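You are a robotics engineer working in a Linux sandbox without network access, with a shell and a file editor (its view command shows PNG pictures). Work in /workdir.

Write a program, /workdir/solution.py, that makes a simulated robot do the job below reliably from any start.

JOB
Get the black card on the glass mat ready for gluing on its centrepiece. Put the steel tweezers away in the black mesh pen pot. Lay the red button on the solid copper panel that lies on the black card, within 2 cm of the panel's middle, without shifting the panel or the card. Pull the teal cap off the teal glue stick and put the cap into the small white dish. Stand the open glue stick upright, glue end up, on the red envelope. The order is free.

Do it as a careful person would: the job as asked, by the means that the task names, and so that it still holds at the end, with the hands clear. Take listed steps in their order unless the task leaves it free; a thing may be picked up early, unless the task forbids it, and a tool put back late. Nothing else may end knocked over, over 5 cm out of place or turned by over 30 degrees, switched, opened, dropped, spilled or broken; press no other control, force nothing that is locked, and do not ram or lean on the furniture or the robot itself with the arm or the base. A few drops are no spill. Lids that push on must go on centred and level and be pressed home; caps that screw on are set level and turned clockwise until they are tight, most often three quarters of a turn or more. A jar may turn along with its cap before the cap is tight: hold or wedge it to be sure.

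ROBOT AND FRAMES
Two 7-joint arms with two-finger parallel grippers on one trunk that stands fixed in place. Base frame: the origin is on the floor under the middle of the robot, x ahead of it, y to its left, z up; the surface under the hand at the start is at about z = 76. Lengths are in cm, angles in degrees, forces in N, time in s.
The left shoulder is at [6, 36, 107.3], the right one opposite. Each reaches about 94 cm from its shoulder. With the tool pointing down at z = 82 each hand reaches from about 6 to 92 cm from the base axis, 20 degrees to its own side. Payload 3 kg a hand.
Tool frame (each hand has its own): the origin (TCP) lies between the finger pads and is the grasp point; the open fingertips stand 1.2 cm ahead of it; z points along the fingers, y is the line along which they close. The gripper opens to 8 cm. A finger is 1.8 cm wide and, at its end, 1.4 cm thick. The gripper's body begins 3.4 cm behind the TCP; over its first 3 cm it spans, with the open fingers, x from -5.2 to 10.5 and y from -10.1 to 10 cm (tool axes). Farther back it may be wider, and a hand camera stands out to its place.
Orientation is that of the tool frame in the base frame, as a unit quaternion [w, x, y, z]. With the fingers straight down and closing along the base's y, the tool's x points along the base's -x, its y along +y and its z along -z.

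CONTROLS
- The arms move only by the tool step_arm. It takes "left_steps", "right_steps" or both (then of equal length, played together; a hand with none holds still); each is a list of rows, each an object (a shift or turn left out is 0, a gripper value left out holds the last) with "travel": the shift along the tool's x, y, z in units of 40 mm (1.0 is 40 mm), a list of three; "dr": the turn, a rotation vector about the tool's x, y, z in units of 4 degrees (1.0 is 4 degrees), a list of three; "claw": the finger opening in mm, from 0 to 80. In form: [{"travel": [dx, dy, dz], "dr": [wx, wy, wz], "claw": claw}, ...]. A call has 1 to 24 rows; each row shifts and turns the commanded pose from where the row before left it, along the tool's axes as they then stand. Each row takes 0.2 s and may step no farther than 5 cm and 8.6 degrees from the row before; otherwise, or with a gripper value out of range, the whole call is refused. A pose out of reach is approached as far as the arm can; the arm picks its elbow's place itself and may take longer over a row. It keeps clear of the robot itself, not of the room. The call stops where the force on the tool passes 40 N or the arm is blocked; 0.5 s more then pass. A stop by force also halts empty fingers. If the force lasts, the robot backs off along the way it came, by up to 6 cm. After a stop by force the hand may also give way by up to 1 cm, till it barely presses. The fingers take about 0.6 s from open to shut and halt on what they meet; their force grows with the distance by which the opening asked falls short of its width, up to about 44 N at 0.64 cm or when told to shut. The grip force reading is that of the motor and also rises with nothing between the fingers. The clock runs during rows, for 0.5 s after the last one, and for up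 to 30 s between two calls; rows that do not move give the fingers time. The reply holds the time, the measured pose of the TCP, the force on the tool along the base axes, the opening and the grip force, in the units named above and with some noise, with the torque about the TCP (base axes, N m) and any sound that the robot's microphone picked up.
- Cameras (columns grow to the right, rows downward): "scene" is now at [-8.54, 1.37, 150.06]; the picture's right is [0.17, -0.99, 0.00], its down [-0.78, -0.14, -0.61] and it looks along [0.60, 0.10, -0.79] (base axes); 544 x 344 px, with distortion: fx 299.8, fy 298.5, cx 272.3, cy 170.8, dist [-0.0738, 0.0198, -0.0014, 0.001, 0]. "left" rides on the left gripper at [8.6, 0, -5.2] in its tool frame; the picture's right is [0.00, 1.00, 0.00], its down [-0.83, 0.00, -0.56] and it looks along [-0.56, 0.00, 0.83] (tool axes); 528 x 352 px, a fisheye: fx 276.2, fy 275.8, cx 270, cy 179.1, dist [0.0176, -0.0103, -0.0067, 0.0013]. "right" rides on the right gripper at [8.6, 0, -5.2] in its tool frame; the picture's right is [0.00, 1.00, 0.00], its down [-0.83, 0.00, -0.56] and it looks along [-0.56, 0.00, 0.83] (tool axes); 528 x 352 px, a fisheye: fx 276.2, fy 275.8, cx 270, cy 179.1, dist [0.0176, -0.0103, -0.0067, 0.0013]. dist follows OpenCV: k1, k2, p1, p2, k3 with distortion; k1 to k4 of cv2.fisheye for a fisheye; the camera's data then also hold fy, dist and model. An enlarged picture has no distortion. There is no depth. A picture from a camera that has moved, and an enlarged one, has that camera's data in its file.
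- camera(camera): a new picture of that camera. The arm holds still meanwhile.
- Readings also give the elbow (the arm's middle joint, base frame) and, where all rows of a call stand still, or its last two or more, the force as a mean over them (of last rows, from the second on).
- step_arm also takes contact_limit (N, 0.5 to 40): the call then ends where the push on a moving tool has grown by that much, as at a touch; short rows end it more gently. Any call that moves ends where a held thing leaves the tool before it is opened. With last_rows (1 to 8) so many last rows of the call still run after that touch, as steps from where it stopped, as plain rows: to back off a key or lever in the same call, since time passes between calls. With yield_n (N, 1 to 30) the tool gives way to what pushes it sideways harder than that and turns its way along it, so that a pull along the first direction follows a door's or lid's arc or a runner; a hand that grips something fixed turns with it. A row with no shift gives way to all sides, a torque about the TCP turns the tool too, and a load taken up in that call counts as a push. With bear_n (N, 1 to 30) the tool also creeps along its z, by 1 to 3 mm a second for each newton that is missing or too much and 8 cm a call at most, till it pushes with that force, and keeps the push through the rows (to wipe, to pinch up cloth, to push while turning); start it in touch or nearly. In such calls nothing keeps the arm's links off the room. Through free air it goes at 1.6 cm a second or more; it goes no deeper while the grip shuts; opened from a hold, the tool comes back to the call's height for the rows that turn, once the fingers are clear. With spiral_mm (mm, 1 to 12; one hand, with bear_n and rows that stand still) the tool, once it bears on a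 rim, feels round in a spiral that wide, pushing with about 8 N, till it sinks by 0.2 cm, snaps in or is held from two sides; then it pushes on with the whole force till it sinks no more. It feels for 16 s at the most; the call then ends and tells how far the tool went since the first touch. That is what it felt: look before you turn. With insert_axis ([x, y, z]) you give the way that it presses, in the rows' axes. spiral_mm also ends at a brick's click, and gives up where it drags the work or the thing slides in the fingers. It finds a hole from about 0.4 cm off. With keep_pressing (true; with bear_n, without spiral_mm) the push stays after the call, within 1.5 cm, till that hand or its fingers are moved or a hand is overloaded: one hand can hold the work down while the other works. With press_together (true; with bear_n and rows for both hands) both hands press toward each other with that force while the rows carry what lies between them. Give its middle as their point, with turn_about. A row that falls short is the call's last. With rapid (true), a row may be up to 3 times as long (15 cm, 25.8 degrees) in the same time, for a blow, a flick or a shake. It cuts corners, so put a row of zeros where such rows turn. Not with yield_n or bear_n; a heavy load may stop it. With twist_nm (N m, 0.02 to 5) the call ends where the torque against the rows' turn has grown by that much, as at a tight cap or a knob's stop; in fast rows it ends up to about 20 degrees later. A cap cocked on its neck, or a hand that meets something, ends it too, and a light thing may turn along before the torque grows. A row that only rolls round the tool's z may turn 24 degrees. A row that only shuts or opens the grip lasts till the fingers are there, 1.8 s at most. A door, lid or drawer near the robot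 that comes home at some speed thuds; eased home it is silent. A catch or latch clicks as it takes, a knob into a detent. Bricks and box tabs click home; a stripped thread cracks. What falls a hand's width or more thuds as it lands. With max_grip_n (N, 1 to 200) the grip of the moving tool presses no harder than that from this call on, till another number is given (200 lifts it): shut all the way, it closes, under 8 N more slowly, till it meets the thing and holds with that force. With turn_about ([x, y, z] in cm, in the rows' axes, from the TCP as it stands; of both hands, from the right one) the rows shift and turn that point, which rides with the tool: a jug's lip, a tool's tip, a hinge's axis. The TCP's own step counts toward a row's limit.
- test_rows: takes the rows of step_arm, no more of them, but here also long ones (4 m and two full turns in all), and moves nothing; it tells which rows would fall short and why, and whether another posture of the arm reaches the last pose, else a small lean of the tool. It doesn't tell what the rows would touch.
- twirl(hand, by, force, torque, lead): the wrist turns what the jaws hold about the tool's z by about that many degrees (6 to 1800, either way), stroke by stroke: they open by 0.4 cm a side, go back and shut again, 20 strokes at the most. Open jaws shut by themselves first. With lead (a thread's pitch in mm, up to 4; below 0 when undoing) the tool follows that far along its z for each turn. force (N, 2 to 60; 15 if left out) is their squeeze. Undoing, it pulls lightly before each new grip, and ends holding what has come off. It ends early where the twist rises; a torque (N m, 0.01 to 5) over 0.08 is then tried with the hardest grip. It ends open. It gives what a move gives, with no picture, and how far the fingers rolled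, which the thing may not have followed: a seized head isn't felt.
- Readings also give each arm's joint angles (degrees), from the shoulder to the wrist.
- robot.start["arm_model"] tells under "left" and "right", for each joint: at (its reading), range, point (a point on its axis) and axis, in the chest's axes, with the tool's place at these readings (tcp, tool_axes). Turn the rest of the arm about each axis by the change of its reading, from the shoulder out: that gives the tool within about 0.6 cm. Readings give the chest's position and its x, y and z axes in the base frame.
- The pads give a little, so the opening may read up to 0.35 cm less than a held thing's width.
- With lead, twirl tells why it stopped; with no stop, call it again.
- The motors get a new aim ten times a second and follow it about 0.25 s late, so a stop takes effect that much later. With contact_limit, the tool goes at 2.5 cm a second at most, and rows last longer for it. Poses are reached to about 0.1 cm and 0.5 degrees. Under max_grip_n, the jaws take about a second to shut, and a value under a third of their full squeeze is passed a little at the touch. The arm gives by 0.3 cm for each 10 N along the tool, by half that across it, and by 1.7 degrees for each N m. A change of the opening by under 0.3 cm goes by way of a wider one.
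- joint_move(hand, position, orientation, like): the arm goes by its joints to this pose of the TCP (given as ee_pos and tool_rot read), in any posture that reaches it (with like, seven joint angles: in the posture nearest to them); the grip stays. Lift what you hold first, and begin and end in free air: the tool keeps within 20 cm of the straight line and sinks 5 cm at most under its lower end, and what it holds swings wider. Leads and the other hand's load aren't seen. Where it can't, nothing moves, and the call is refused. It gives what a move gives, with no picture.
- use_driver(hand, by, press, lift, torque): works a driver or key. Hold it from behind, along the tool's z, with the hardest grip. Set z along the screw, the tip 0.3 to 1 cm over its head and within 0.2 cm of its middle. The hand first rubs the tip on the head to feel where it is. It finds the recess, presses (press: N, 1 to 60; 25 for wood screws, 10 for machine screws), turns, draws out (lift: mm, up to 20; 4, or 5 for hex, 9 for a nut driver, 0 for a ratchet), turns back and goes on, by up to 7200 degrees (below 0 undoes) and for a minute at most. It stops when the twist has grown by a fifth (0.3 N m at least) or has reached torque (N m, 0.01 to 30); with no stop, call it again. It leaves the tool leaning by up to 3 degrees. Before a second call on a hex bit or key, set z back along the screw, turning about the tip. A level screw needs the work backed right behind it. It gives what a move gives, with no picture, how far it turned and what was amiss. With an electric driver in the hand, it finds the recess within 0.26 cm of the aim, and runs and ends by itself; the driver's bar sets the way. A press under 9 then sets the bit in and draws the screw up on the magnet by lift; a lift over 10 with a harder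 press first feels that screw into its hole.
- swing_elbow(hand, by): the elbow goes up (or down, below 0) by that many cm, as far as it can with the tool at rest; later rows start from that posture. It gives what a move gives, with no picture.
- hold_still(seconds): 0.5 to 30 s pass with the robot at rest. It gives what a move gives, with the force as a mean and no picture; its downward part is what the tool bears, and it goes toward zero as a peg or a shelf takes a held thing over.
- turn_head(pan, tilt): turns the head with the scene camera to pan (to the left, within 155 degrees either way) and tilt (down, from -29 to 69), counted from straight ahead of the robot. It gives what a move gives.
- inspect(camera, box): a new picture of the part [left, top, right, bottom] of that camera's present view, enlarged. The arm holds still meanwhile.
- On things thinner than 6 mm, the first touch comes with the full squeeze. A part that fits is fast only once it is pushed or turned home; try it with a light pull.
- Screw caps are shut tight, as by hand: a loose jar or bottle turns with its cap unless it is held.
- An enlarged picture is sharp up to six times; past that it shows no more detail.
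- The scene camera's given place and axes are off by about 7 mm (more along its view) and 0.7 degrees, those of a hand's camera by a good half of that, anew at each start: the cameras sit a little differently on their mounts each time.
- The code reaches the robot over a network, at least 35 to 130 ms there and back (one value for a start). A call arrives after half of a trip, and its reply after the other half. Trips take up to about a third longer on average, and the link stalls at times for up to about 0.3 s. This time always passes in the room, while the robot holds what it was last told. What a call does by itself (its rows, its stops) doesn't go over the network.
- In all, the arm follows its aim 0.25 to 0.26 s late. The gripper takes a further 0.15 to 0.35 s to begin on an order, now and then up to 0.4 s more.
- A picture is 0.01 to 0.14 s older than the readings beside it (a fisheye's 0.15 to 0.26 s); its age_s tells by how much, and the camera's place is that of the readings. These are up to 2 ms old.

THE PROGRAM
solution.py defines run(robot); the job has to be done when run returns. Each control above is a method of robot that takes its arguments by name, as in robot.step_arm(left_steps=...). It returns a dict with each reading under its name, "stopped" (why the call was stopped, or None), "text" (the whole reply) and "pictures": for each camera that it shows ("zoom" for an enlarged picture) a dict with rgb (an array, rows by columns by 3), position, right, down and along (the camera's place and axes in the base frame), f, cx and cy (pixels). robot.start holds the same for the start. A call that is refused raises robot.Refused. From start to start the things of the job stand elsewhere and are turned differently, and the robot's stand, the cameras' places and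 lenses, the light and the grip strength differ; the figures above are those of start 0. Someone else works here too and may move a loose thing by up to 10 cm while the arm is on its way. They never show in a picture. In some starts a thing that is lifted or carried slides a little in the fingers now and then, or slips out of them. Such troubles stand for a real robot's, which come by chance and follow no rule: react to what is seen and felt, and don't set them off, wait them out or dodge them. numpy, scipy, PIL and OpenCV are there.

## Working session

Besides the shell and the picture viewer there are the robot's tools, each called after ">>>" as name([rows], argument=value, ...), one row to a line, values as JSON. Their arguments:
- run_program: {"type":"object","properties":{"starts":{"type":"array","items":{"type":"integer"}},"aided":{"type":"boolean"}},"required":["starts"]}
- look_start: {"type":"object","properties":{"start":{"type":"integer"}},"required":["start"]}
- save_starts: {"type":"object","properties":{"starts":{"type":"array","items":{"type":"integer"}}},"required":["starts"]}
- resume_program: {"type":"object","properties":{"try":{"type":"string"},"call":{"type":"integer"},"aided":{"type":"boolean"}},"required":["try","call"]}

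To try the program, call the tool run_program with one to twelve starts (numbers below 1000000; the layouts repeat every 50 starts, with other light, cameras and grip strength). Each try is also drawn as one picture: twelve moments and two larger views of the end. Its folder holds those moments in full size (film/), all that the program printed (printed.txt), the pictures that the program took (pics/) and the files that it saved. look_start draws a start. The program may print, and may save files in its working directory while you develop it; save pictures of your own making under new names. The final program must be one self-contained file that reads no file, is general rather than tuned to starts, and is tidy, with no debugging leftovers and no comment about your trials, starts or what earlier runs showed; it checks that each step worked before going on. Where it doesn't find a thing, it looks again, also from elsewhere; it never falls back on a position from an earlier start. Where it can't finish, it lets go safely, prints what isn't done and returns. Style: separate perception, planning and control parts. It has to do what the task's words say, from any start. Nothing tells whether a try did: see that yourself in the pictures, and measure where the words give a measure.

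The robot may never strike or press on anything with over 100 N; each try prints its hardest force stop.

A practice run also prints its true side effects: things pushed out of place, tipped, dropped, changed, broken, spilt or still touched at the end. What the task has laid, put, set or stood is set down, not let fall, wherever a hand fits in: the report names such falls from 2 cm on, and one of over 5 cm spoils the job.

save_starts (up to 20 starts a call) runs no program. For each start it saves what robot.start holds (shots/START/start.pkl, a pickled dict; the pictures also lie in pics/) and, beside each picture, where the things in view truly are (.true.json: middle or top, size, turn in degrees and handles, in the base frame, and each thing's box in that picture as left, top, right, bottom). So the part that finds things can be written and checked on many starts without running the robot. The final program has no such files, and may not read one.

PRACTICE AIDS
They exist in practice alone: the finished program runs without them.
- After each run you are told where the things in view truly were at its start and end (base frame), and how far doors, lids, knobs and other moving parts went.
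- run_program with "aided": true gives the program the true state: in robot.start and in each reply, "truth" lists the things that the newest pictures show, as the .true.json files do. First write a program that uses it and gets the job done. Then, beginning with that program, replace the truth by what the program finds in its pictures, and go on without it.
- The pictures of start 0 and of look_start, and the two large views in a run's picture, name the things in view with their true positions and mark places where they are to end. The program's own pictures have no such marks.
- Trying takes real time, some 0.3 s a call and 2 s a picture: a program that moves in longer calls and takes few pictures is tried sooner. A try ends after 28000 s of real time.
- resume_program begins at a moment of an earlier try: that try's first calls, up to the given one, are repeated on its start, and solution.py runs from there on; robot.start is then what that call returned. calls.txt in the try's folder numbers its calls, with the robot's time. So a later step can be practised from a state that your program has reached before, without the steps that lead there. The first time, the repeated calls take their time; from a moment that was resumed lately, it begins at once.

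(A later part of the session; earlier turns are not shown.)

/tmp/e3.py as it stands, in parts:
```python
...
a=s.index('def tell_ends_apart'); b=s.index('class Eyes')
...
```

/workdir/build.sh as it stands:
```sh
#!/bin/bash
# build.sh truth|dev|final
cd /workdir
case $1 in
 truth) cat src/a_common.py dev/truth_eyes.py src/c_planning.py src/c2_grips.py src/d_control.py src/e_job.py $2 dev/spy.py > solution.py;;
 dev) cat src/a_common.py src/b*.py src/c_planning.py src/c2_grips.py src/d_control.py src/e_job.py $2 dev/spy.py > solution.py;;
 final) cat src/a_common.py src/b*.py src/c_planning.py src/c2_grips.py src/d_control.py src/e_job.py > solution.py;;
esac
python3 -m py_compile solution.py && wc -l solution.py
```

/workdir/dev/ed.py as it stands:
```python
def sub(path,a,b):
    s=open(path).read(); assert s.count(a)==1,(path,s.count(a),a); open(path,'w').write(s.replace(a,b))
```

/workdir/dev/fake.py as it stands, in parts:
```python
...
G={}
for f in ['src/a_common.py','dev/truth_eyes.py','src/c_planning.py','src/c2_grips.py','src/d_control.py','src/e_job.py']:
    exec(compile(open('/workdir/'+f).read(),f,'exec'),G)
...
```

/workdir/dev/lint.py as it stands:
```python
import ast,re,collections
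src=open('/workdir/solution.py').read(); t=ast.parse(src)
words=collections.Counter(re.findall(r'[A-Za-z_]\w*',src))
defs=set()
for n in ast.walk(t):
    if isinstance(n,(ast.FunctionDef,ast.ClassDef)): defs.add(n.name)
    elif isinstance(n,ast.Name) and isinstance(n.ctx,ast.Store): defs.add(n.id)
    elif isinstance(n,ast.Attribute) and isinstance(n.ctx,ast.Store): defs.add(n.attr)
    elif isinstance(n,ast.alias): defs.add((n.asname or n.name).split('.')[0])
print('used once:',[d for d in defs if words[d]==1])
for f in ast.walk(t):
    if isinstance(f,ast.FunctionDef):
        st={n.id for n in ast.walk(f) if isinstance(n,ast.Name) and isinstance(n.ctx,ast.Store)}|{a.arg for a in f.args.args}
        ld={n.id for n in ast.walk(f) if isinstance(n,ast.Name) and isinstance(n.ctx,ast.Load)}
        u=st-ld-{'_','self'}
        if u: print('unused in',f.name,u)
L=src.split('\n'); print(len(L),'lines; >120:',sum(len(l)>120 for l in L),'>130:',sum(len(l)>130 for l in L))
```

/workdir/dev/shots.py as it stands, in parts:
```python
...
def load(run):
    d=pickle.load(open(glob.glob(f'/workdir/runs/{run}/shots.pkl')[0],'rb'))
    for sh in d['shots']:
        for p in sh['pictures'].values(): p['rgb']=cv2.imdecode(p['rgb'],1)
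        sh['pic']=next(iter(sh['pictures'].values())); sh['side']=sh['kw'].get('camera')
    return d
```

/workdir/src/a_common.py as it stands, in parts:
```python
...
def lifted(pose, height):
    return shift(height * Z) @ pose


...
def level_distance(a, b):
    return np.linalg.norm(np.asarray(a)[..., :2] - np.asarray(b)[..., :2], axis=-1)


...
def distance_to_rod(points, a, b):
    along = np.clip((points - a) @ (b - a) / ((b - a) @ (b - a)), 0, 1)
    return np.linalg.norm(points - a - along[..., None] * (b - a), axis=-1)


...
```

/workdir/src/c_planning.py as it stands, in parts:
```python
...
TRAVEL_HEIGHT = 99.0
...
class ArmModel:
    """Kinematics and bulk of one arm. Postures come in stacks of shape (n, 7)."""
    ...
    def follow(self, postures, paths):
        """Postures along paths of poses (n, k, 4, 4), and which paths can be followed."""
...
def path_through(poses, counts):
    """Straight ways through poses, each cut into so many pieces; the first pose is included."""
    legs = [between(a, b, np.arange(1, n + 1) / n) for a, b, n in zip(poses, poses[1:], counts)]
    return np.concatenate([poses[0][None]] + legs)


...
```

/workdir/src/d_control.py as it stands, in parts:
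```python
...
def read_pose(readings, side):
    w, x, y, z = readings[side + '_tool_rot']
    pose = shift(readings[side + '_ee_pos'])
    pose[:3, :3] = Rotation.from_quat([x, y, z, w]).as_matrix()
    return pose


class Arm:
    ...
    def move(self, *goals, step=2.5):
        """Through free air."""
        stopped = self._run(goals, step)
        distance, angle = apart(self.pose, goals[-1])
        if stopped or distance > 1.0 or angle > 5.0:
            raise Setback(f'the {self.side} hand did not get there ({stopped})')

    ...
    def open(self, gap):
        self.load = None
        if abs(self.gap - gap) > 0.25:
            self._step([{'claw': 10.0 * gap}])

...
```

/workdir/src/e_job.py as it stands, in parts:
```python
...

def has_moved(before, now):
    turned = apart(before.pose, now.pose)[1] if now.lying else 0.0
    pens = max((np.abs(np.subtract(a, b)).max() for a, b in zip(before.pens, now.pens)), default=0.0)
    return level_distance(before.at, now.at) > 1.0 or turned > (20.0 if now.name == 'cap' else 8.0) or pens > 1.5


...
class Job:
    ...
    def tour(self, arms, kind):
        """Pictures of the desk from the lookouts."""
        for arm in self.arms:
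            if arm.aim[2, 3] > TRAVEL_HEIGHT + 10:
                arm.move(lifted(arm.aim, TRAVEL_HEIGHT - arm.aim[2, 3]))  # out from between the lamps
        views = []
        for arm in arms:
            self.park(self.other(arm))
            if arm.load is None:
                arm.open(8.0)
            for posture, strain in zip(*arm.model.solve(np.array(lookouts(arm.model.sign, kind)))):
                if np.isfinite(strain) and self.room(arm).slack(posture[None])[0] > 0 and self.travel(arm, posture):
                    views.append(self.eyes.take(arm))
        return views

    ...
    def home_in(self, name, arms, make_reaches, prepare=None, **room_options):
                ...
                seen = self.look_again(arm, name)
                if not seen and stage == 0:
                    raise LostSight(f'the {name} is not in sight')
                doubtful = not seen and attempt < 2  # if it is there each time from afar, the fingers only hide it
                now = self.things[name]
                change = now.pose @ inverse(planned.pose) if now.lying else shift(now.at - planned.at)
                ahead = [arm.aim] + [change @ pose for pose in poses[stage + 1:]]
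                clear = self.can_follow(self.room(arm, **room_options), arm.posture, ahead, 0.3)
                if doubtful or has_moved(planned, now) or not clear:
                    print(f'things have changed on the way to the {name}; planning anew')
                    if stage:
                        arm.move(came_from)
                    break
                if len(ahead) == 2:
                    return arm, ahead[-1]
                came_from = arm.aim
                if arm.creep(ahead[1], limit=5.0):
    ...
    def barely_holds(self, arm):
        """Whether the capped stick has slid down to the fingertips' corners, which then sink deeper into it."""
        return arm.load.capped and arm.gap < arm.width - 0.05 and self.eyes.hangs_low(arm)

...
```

View /workdir/view/a.png

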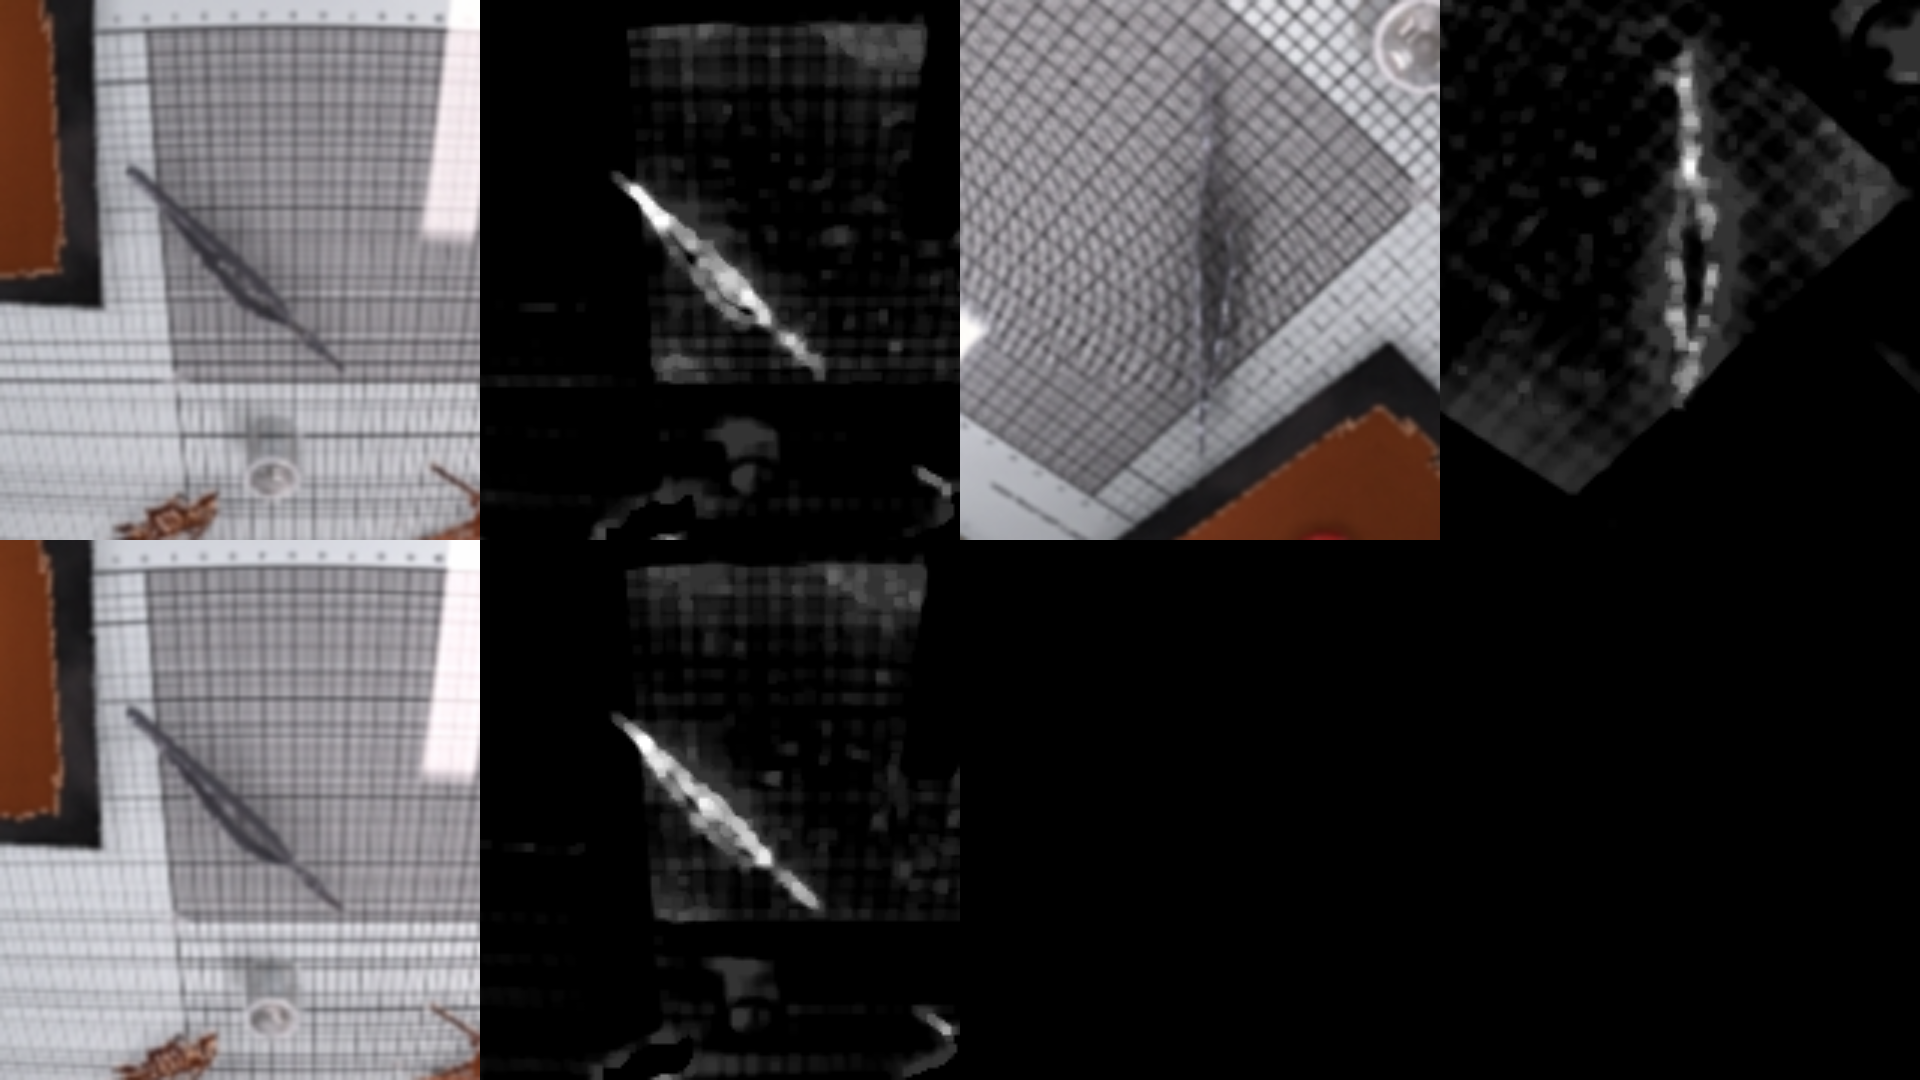

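```bash
cd /workdir && cat > dev/t61.py <<'E'
import sys,glob,os,pickle,re
sys.path.insert(0,'/workdir/dev')
for p in sorted(glob.glob('/workdir/runs/0*/printed.txt')):
    txt=open(p).read()
    if 'tweezers slipped' not in txt: continue
    d=os.path.dirname(p)
    if not os.path.exists(d+'/shots.pkl'): continue
    D=pickle.load(open(d+'/shots.pkl','rb'))
    for m in re.finditer(r'\[(\d+)\] setback: the tweezers slipped',txt):
        n=int(m.group(1)); forced='!!' in ''.join(txt[:m.start()].splitlines()[-3:])
        for sh in D['shots']:
            t=sh['truth'].get('steel craft tweezers')
            if sh['n']>n and t: print(os.path.basename(d),n,'forced' if forced else 'natural',t['centre'],t['tilt'],t['foot_top_z']); break
        else: print(os.path.basename(d),n,'unseen')
E
dev/py dev/t61.py
```

```text
013_start6 108 forced [35.3, -8.4, 82.1] 71 [76.3, 87.9]
013_start7 163 forced [32.1, 1.5, 81.5] 117 [76.2, 86.8]
013_start8 86 forced [71.6, -17.2, 76.8] 0 [76.5, 77.1]
016_start15 55 forced [71.5, -12.1, 76.8] 1 [76.5, 77.1]
016_start16 101 forced [55.6, -9.1, 79.0] 178 [78.6, 79.4]
016_start17 92 forced [86.5, -12.1, 76.8] 0 [76.5, 77.1]
031_start276 71 natural [45.2, -15.8, 76.3] 0 [76.0, 76.5]
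033_start402 96 forced [63.7, -3.6, 78.0] 163 [76.1, 79.9]
033_start405 60 forced [71.4, -5.3, 76.8] 0 [76.5, 77.0]
033_start408 54 forced [62.9, -13.7, 76.8] 0 [76.5, 77.0]
033_start411 55 forced [71.6, -7.1, 76.8] 0 [76.5, 77.1]
033_start417 97 forced [86.5, -12.4, 76.8] 0 [76.5, 77.1]
033_start419 105 forced [33.5, -24.0, 81.6] 107 [76.1, 87.0]
033_start424 104 forced [52.9, -13.4, 76.3] 0 [76.0, 76.6]
033_start426 96 forced [75.7, -9.9, 76.8] 0 [76.5, 77.0]
038_start551 70 natural [53.2, 27.9, 76.4] 1 [76.0, 76.8]
038_start562 74 natural [59.4, 20.1, 77.1] 90 [76.3, 77.9]
```

```bash
cd /workdir && cat > dev/t62.py <<'E'
import sys,glob,os,re,collections
lo=int(sys.argv[1]); tot=0
for p in sorted(glob.glob('/workdir/runs/0*/printed.txt')):
    d=os.path.basename(os.path.dirname(p))
    if int(d[:3])<lo: continue
    L=open(p).read().splitlines(); tot+=1
    ev=[]
    for i,l in enumerate(L):
        m=re.search(r'the (\w+) (slipped|slid)',l)
        if m and '!!' not in ''.join(L[max(0,i-4):i]): ev.append(m.group(1)+('' if m.group(2)=='slipped' else '~')+'@'+l.split(']')[0][1:])
    nd=[l.split('NOT done: ')[1][:16] for l in L if 'NOT done' in l]
    if ev or nd: print(d,'F' if any('!!' in l for l in L) else ' ',ev,nd)
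print(tot)
E
dev/py dev/t62.py 20
```

```text
031_start276   ['tweezers@71'] ['the tweezers in ']
031_start351   ['stick@87'] ['the open glue st', 'the cap in the d']
033_start405 F [] ['the open glue st', 'the cap in the d']
033_start408 F [] ['the open glue st', 'the cap in the d']
034_start408   ['button@30', 'button@62', 'stick@136', 'stick@165'] ['the open glue st', 'the cap in the d']
035_start408   [] ['the tweezers in ']
036_start453 F [] ['the open glue st']
036_start458 F ['stick@374'] ['the open glue st']
036_start470 F [] ['the open glue st']
037_start527   ['cap@141'] []
038_start551 F ['tweezers@70'] []
038_start559 F ['stick@92', 'stick@122'] []
038_start562 F ['tweezers@74'] ['the tweezers in ']
038_start566 F ['stick@108'] []
64
```

```bash
cd /workdir && ls shots | wc -l; ls shots/$(ls shots | head -1); python3 - <<'E'
import json,glob
for f in glob.glob('/workdir/shots/*/*.true.json')[:400]:
    d=json.load(open(f))
    T=d if isinstance(d,list) else d.get('things',d)
    l=[t for t in T if 'lamp' in t['name']]
    if len(l)>=2: print(f,l); break
E
```

```text
150
pics
start.pkl
```

```bash
cd /workdir && ls shots/0/pics; grep -l -i lamp shots/*/pics/*.true.json | wc -l; f=$(grep -l -i lamp shots/*/pics/*.true.json | head -1); python3 -c "
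import json,sys
d=json.load(open('$f')); print(type(d)); 
T=d if isinstance(d,list) else [x for v in d.values() if isinstance(v,list) for x in v]
for t in T:
    if 'lamp' in str(t): print(t)
"
```

```text
000_left.json
000_left.png
000_left.true.json
000_right.json
000_right.png
000_right.true.json
000_scene.json
000_scene.png
000_scene.true.json
120
<class 'dict'>
{'name': 'short lamp head', 'centre': [75.8, -32.5, 133.6], 'handles': [[69.6, -32.5, 133.6]], 'moves': 'turns', 'axis': [1.0, 0.0, 0.0], 'pivot': [85.8, -32.5, 133.7], 'now': 0.0, 'shut_open': [-60.0, 60.0]}
{'name': 'long lamp head', 'centre': [80.3, 35.1, 133.6], 'handles': [[68.3, 35.1, 133.6]], 'moves': 'turns', 'axis': [1.0, 0.0, 0.0], 'pivot': [96.1, 35.1, 133.7], 'now': 0.0, 'shut_open': [-60.0, 60.0]}
```

```bash
cd /workdir && cat > dev/t63.py <<'E'
from pv import *
import json
rows=[]
for s in sorted(os.listdir('/workdir/shots'),key=int):
    lamps={}
    for f in glob.glob(f'/workdir/shots/{s}/pics/*.true.json'):
        d=json.load(open(f))
        for t in [x for v in d.values() if isinstance(v,list) for x in v]:
            if isinstance(t,dict) and 'lamp head' in t['name']: lamps[t['name']]=t
    if not lamps: continue
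    st=pickle.load(open(f'/workdir/shots/{s}/start.pkl','rb'))
    for side in ('left','right'):
        m=ArmModel(st['arm_model'][side],np.array(st['chest position'])); q=np.array(st[side+'_joint angles'],float); p=read_pose(st,side)
        path=path_through([p,lifted(p,99-p[2,3])],[10]); Q,ok=m.follow(q[None],path[None])
        for t in lamps.values():
            c,pv=np.array(t['centre']),np.array(t['pivot']); a=2*c-pv
            cl=[(distance_to_rod(b[:,:3],a,pv)-b[:,3]).min() for b in map(m.all_balls,Q[0])]
            rows.append((round(min(cl),1),round(cl[0],1),round(cl[-1],1),s,side,t['name'],p[:3,3].round(0).tolist(),a.round(0).tolist(),bool(ok[0])))
rows.sort()
for r in rows[:12]: print(r)
print(len(rows), sum(not r[-1] for r in rows), min(r[7][0] for r in rows), min(r[6][2] for r in rows))
E
dev/py dev/t63.py
```

```text
(np.float64(2.7), np.float64(2.7), np.float64(7.7), '251', 'right', 'short lamp head', [59.0, -35.0, 117.0], [66.0, -32.0, 134.0], True)
(np.float64(3.4), np.float64(3.4), np.float64(8.1), '208', 'right', 'short lamp head', [48.0, -35.0, 117.0], [56.0, -32.0, 134.0], True)
(np.float64(4.1), np.float64(4.1), np.float64(8.6), '306', 'right', 'short lamp head', [56.0, -15.0, 109.0], [61.0, -22.0, 134.0], True)
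(np.float64(5.3), np.float64(5.3), np.float64(9.5), '378', 'right', 'short lamp head', [46.0, -16.0, 116.0], [56.0, -18.0, 134.0], True)
(np.float64(5.4), np.float64(5.5), np.float64(9.5), '324', 'right', 'short lamp head', [46.0, -16.0, 110.0], [56.0, -18.0, 134.0], True)
(np.float64(5.8), np.float64(5.8), np.float64(9.8), '322', 'right', 'short lamp head', [45.0, -17.0, 109.0], [56.0, -18.0, 134.0], True)
(np.float64(5.9), np.float64(5.9), np.float64(9.7), '272', 'right', 'short lamp head', [47.0, -12.0, 107.0], [56.0, -18.0, 134.0], True)
(np.float64(5.9), np.float64(5.9), np.float64(9.8), '374', 'right', 'short lamp head', [47.0, -12.0, 108.0], [56.0, -18.0, 134.0], True)
(np.float64(6.1), np.float64(6.1), np.float64(10.0), '201', 'right', 'short lamp head', [55.0, -32.0, 110.0], [66.0, -32.0, 134.0], True)
(np.float64(6.1), np.float64(6.1), np.float64(10.0), '204', 'right', 'short lamp head', [51.0, -31.0, 108.0], [61.0, -28.0, 134.0], True)
(np.float64(6.9), np.float64(7.0), np.float64(10.6), '279', 'right', 'short lamp head', [45.0, -18.0, 114.0], [56.0, -22.0, 134.0], True)
(np.float64(6.9), np.float64(7.0), np.float64(10.6), '351', 'right', 'short lamp head', [54.0, -31.0, 114.0], [66.0, -32.0, 134.0], True)
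102 0 54.0 107.0
```

```bash
cd /workdir && cat > /tmp/e1.py <<'E'
import sys; sys.path.insert(0,'/workdir/dev')
from ed import sub
sub('src/e_job.py','''        for arm in self.arms:
            if arm.aim[2, 3] > TRAVEL_HEIGHT + 10:
                arm.move(lifted(arm.aim, TRAVEL_HEIGHT - arm.aim[2, 3]))  # out from between the lamps
        views = []
''','''        if not self.things:
            for arm in self.arms:
                arm.move(lifted(arm.aim, TRAVEL_HEIGHT - arm.aim[2, 3]))  # at first, they may be between the lamps
        views = []
''')
sub('src/e_job.py','arm.width - 0.05 and','arm.width - 0.03 and')
E
python3 /tmp/e1.py; cat runs/038_start559/printed.txt | cut -c1-170; grep -n "teal" runs/038_start559/calls.log | awk 'NR>6' | cut -c1-100 | head -70
```

```text
[30] holding the button
[40] set the button down
[52] holding the tweezers
[81] set the tweezers down
[92] setback: the stick slipped out of the fingers
[93] setback: the right arm was stopped (stopped (right hand): the held thing left the tool; the commanded pose is now the measured one)
[122] setback: the stick slipped out of the fingers
[152] holding the stick
[153] !! forced slip [ 39.3 -12.6  85.5]
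[155] setback: the stick slipped out of the fingers
[185] ~~ look: stick seen [35.22 -8.5  77.25] true [34.5, -7.6, 77.3]
[185] things have changed on the way to the stick; planning anew
[191] things have changed on the way to the stick; planning anew
[198] ~~ look: stick seen [35.16 -8.48 77.25] true [34.5, -7.6, 77.3]
[198] things have changed on the way to the stick; planning anew
[204] things have changed on the way to the stick; planning anew
[211] ~~ look: stick seen [35.23 -8.46 77.25] true [34.5, -7.6, 77.3]
[211] things have changed on the way to the stick; planning anew
[212] setback: could not get lined up with the stick
[222] things have changed on the way to the stick; planning anew
[233] ~~ look: stick seen [35.17 -8.38 77.25] true [34.5, -7.6, 77.3]
[233] things have changed on the way to the stick; planning anew
[238] ~~ look: stick seen [35.17 -8.42 77.25] true [34.5, -7.6, 77.3]
[241] holding the stick
[250] set the stick down
[260] holding the stick
[273] pulled the cap off
[273] !! believed higher by -0.5 stick
[279] ~~ stick in right off [ 0.52  0.01 -0.2 ] tilt 0
[281] ~~ stick in right off [ 0.5   0.04 -0.29] tilt 0
[286] set the stick down
[286] !! believed higher by -0.3 cap
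[291] ~~ cap in left off [0.72 0.11 0.15] tilt 1
[293] ~~ cap in left off [0.67 0.02 0.21] tilt 1
[298] set the cap down
[321] done: the button on the middle of the copper panel
[321] done: the tweezers in the pen pot
[321] done: the open glue stick upright on the envelope
[321] done: the cap in the dish
[321] cpu 248.6
51:     locate teal 5.0 1 None 0.00 / 0.48
56:     locate teal 5.0 1 None 0.00 / 0.48
65:     locate teal 5.0 1 [ 39.63 -13.88  76.  ] 0.55 / 0.48
74:     locate teal 5.0 1 None 0.00 / 0.48
79:     locate teal 5.0 1 None 0.00 / 0.48
117:     locate teal 5.0 1 [ 39.88 -12.88  76.  ] 0.73 / 0.48
126:     locate teal 5.0 1 [ 40.18 -13.03  76.  ] 0.83 / 0.48
130:     locate teal 5.0 1 [ 39.98 -12.93  76.  ] 0.75 / 0.48
157:     locate teal 5.2 1 [61.93 51.72 76.  ] 0.20 / 0.48
158:     locate teal 5.2 1 [52.53 61.17 76.  ] 0.30 / 0.48
159:     locate teal 5.0 1 [ 39.63 -12.66  76.  ] 0.74 / 0.48
160:     locate teal 5.0 1 [ 39.63 -12.66  76.  ] 0.74 / 0.48
161:     locate teal 5.2 30 [63.88 55.71 77.25] 0.50 / 0.55
162:     locate teal 5.2 30 [ 33.02 -15.74  77.25] 0.52 / 0.55
163:     locate teal 5.0 30 [ 31.93 -16.31  77.25] 0.50 / 0.55
164:     locate teal 5.0 30 [ 31.93 -16.31  77.25] 0.50 / 0.55
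174:     locate teal 5.0 1 [ 40.08 -12.71  76.  ] 0.84 / 0.48
178:     locate teal 5.0 1 [ 39.93 -12.66  76.  ] 0.75 / 0.48
204:     locate teal 5.2 1 [62.53 52.62 76.  ] 0.21 / 0.48
205:     locate teal 5.2 1 [52.53 61.32 76.  ] 0.30 / 0.48
206:     locate teal 5.0 1 [ 39.61 -12.76  76.  ] 0.73 / 0.48
207:     locate teal 5.0 1 [ 39.61 -12.76  76.  ] 0.73 / 0.48
208:     locate teal 5.2 30 [67.39 55.   77.25] 0.52 / 0.55
209:     locate teal 5.2 30 [53.9  56.94 77.25] 0.47 / 0.55
210:     locate teal 5.0 30 [ 31.83 -16.41  77.25] 0.49 / 0.55
211:     locate teal 5.0 30 [ 31.66 -16.46  77.25] 0.49 / 0.55
222:     locate teal 5.0 1 [ 40.06 -12.86  76.  ] 0.84 / 0.48
226:     locate teal 5.0 1 [ 39.91 -12.71  76.  ] 0.76 / 0.48
254:     locate teal 5.2 1 [34.53 -9.38 76.  ] 0.31 / 0.48
255:     locate teal 5.2 1 [34.53 -9.38 76.  ] 0.31 / 0.48
256:     locate teal 5.0 1 [31.18 -5.38 76.  ] 0.35 / 0.48
257:     locate teal 5.0 1 [31.23 -5.33 76.  ] 0.35 / 0.48
258:     locate teal 5.2 30 [30.74 -4.1  77.25] 0.73 / 0.55
259:     locate teal 5.2 30 [30.74 -4.1  77.25] 0.73 / 0.55
260:     locate teal 5.0 30 [ 37.73 -10.59  77.25] 0.75 / 0.55
261:     locate teal 5.0 30 [ 37.73 -10.59  77.25] 0.75 / 0.55
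276:     locate teal 5.0 30 [ 37.73 -10.74  77.25] 0.81 / 0.55
280:     locate teal 5.0 30 [ 38.44 -11.43  77.25] 0.61 / 0.55
288:     locate teal 5.0 30 [ 37.81 -10.46  77.25] 0.77 / 0.55
295:     locate teal 5.0 30 [ 37.77 -10.85  77.25] 0.81 / 0.55
299:     locate teal 5.0 30 [ 38.33 -11.45  77.25] 0.61 / 0.55
307:     locate teal 5.0 30 [ 37.78 -10.46  77.25] 0.77 / 0.55
314:     locate teal 5.0 30 [ 37.79 -10.85  77.25] 0.82 / 0.55
318:     locate teal 5.0 30 [ 38.52 -11.31  77.25] 0.60 / 0.55
331:     locate teal 5.0 30 [ 37.62 -10.41  77.25] 0.73 / 0.55
342:     locate teal 5.0 30 [ 37.79 -10.9   77.25] 0.82 / 0.55
346:     locate teal 5.0 30 [ 38.35 -11.34  77.25] 0.68 / 0.55
351:     locate teal 5.0 30 [30.6  -4.18 77.25] 0.76 / 0.55
355:     locate teal 5.0 30 [ 38.45 -11.27  77.25] 0.61 / 0.55
373:     locate teal 5.0 1 [28.76 25.27 76.  ] 0.78 / 0.48
380:     locate teal 5.0 1 [28.76 25.37 76.  ] 0.88 / 0.48
384:     locate teal 5.0 1 [28.76 25.52 76.  ] 0.85 / 0.48
419:     locate teal 5.2 1 [28.56 25.75 76.  ] 0.69 / 0.48
426:     locate teal 5.2 1 None 0.00 / 0.48
431:     locate teal 5.2 1 None 0.00 / 0.48
439:     locate teal 5.2 1 None 0.00 / 0.48
440:     locate teal 2.1 1 [51.12 -8.24 78.95] 0.84 / 0.58
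464:     locate teal 5.2 1 [28.51 25.75 76.  ] 0.65 / 0.48
465:     locate teal 5.0 1 [28.33 25.27 76.  ] 0.34 / 0.48
466:     locate teal 5.2 30 [50.18 -8.51 77.75] 0.48 / 0.55
467:     locate teal 5.0 30 [44.9  -8.53 77.75] 0.39 / 0.55
469:     locate teal 2.1 1 [50.97 -8.49 78.95] 0.80 / 0.58
470:     locate teal 2.1 30 [51.68 -8.48 78.55] 0.57 / 0.58
```

```bash
cd /workdir && grep -v locate runs/038_start554/calls.log | sed -n '22,40p' | cut -c1-330
```

```text
22 t=67.5 step_arm work>pick>home_in>open left [35.96, 53.98, 99.99] gap 4.21 F [0.0, 0.3, 0.0] J [-24, -30, -7, 160, -5, 51, -28]  
23 t=71.1 joint_move swing>travel><genexpr>>swing right [36.04, -53.97, 99.94] gap 7.99 F [0.5, -0.3, 0.9] J [-25, -30, -7, 160, -4, 50, -28]  
24 t=73.2 joint_move swing>travel><genexpr>>swing left [34.78, 3.09, 91.08] gap 4.21 F [-0.5, -0.3, 0.3] J [12, -6, 39, 155, 26, 20, -47]  
25 t=73.2 camera home_in>look_again>close_look>take
26 t=78.9 step_arm work>pick>home_in>creep left [35.47, 1.01, 80.8] gap 4.21 F [0.2, 0.2, 0.4] J [26, 18, 20, 151, -5, 2, -25]  
27 t=78.9 camera home_in>look_again>close_look>take
28 t=81.6 step_arm _run_code>work>pick>creep left [35.69, 0.37, 78.23] gap 4.21 F [-0.1, -0.5, -0.3] J [31, 23, 15, 148, -6, -1, -24]  
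29 t=84.2 step_arm work>pick>feel_down>creep left [35.64, 0.3, 77.38] gap 4.21 F [0.5, 0.4, 1.1] J [32, 25, 14, 148, -7, -2, -24] stopped in row 11 (left hand): the force on the tool passed its limit at 40 N (the readings are from after the stop); the commanded pose is now the measured one 
30 t=85.9 step_arm work>pick>_grip>grip left [35.63, 0.29, 77.38] gap 2.03 F [0.0, 0.3, -0.1] J [33, 25, 14, 148, -7, -2, -24]  
31 t=87.3 step_arm work>pick>retreat>move left [35.46, 1.11, 82.26] gap 2.03 F [0.6, 0.4, 0.5] J [23, 15, 24, 152, -4, 4, -26]  
32 t=91.5 step_arm put_in_place>home_in>go_to>move left [58.8, 9.25, 80.94] gap 2.03 F [-0.3, 0.3, -0.6] J [8, 31, 17, 124, -6, 16, -33]  
33 t=91.5 camera home_in>look_again>close_look>take | button in left: off [ 0.04 -0.01  0.17] tilt 0
34 t=93.8 step_arm carry_on>put_in_place>home_in>creep left [58.85, 9.37, 79.89] gap 2.03 F [0.0, -0.4, 0.4] J [8, 32, 17, 124, -6, 15, -32]  
35 t=93.8 camera home_in>look_again>close_look>take | button in left: off [-0.04  0.02  0.04] tilt 0
36 t=96.5 step_arm carry_on>put_in_place>set_down>creep left [58.9, 9.31, 78.87] gap 2.03 F [0.2, 0.3, -0.3] J [9, 34, 16, 124, -6, 14, -32]  
37 t=99.6 step_arm put_in_place>set_down>feel_down>creep left [58.82, 9.36, 77.98] gap 2.03 F [-0.7, 0.0, -0.2] J [9, 35, 16, 123, -7, 13, -32] stopped in row 12 (left hand): the force on the tool changed by as much as was asked; the commanded pose now lies on the row's line, as far along as the tool got 
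38 t=100.4 step_arm carry_on>put_in_place>set_down>move left [58.78, 9.33, 78.16] gap 2.03 F [-0.4, -0.1, 0.0] J [9, 35, 16, 123, -7, 13, -32]  
39 t=101.4 step_arm put_in_place>set_down>back_off>open left [58.79, 9.33, 78.16] gap 3.83 F [0.0, -0.9, 0.2] J [9, 35, 16, 123, -7, 13, -32]  
40 t=103.8 step_arm set_down>back_off>retreat>move left [58.24, 10.23, 89.91] gap 3.83 F [-0.8, -0.9, 0.4] J [2, 18, 23, 128, 0, 26, -36]  
```

```bash
cd /workdir && cat > /tmp/e1.py <<'E'
import sys; sys.path.insert(0,'/workdir/dev')
from ed import sub
sub('src/e_job.py','''def has_moved(before, now):''','''def has_moved(before, now, tolerance):''')
sub('src/e_job.py','''    return level_distance(before.at, now.at) > 1.0 or turned > (20.0 if now.name == 'cap' else 8.0) or pens > 1.5''',
'''    return level_distance(before.at, now.at) > tolerance or turned > (20.0 if now.name == 'cap' else 8.0) or pens > 1.5''')
sub('src/e_job.py','has_moved(planned, now) or','has_moved(planned, now, 1.0 + 0.25 * attempt) or')
E
python3 /tmp/e1.py; ./build.sh dev; python3 dev/lint.py
```

```text
2175 solution.py
used once: ['__getattr__']
2176 lines; >120: 10 >130: 9
```

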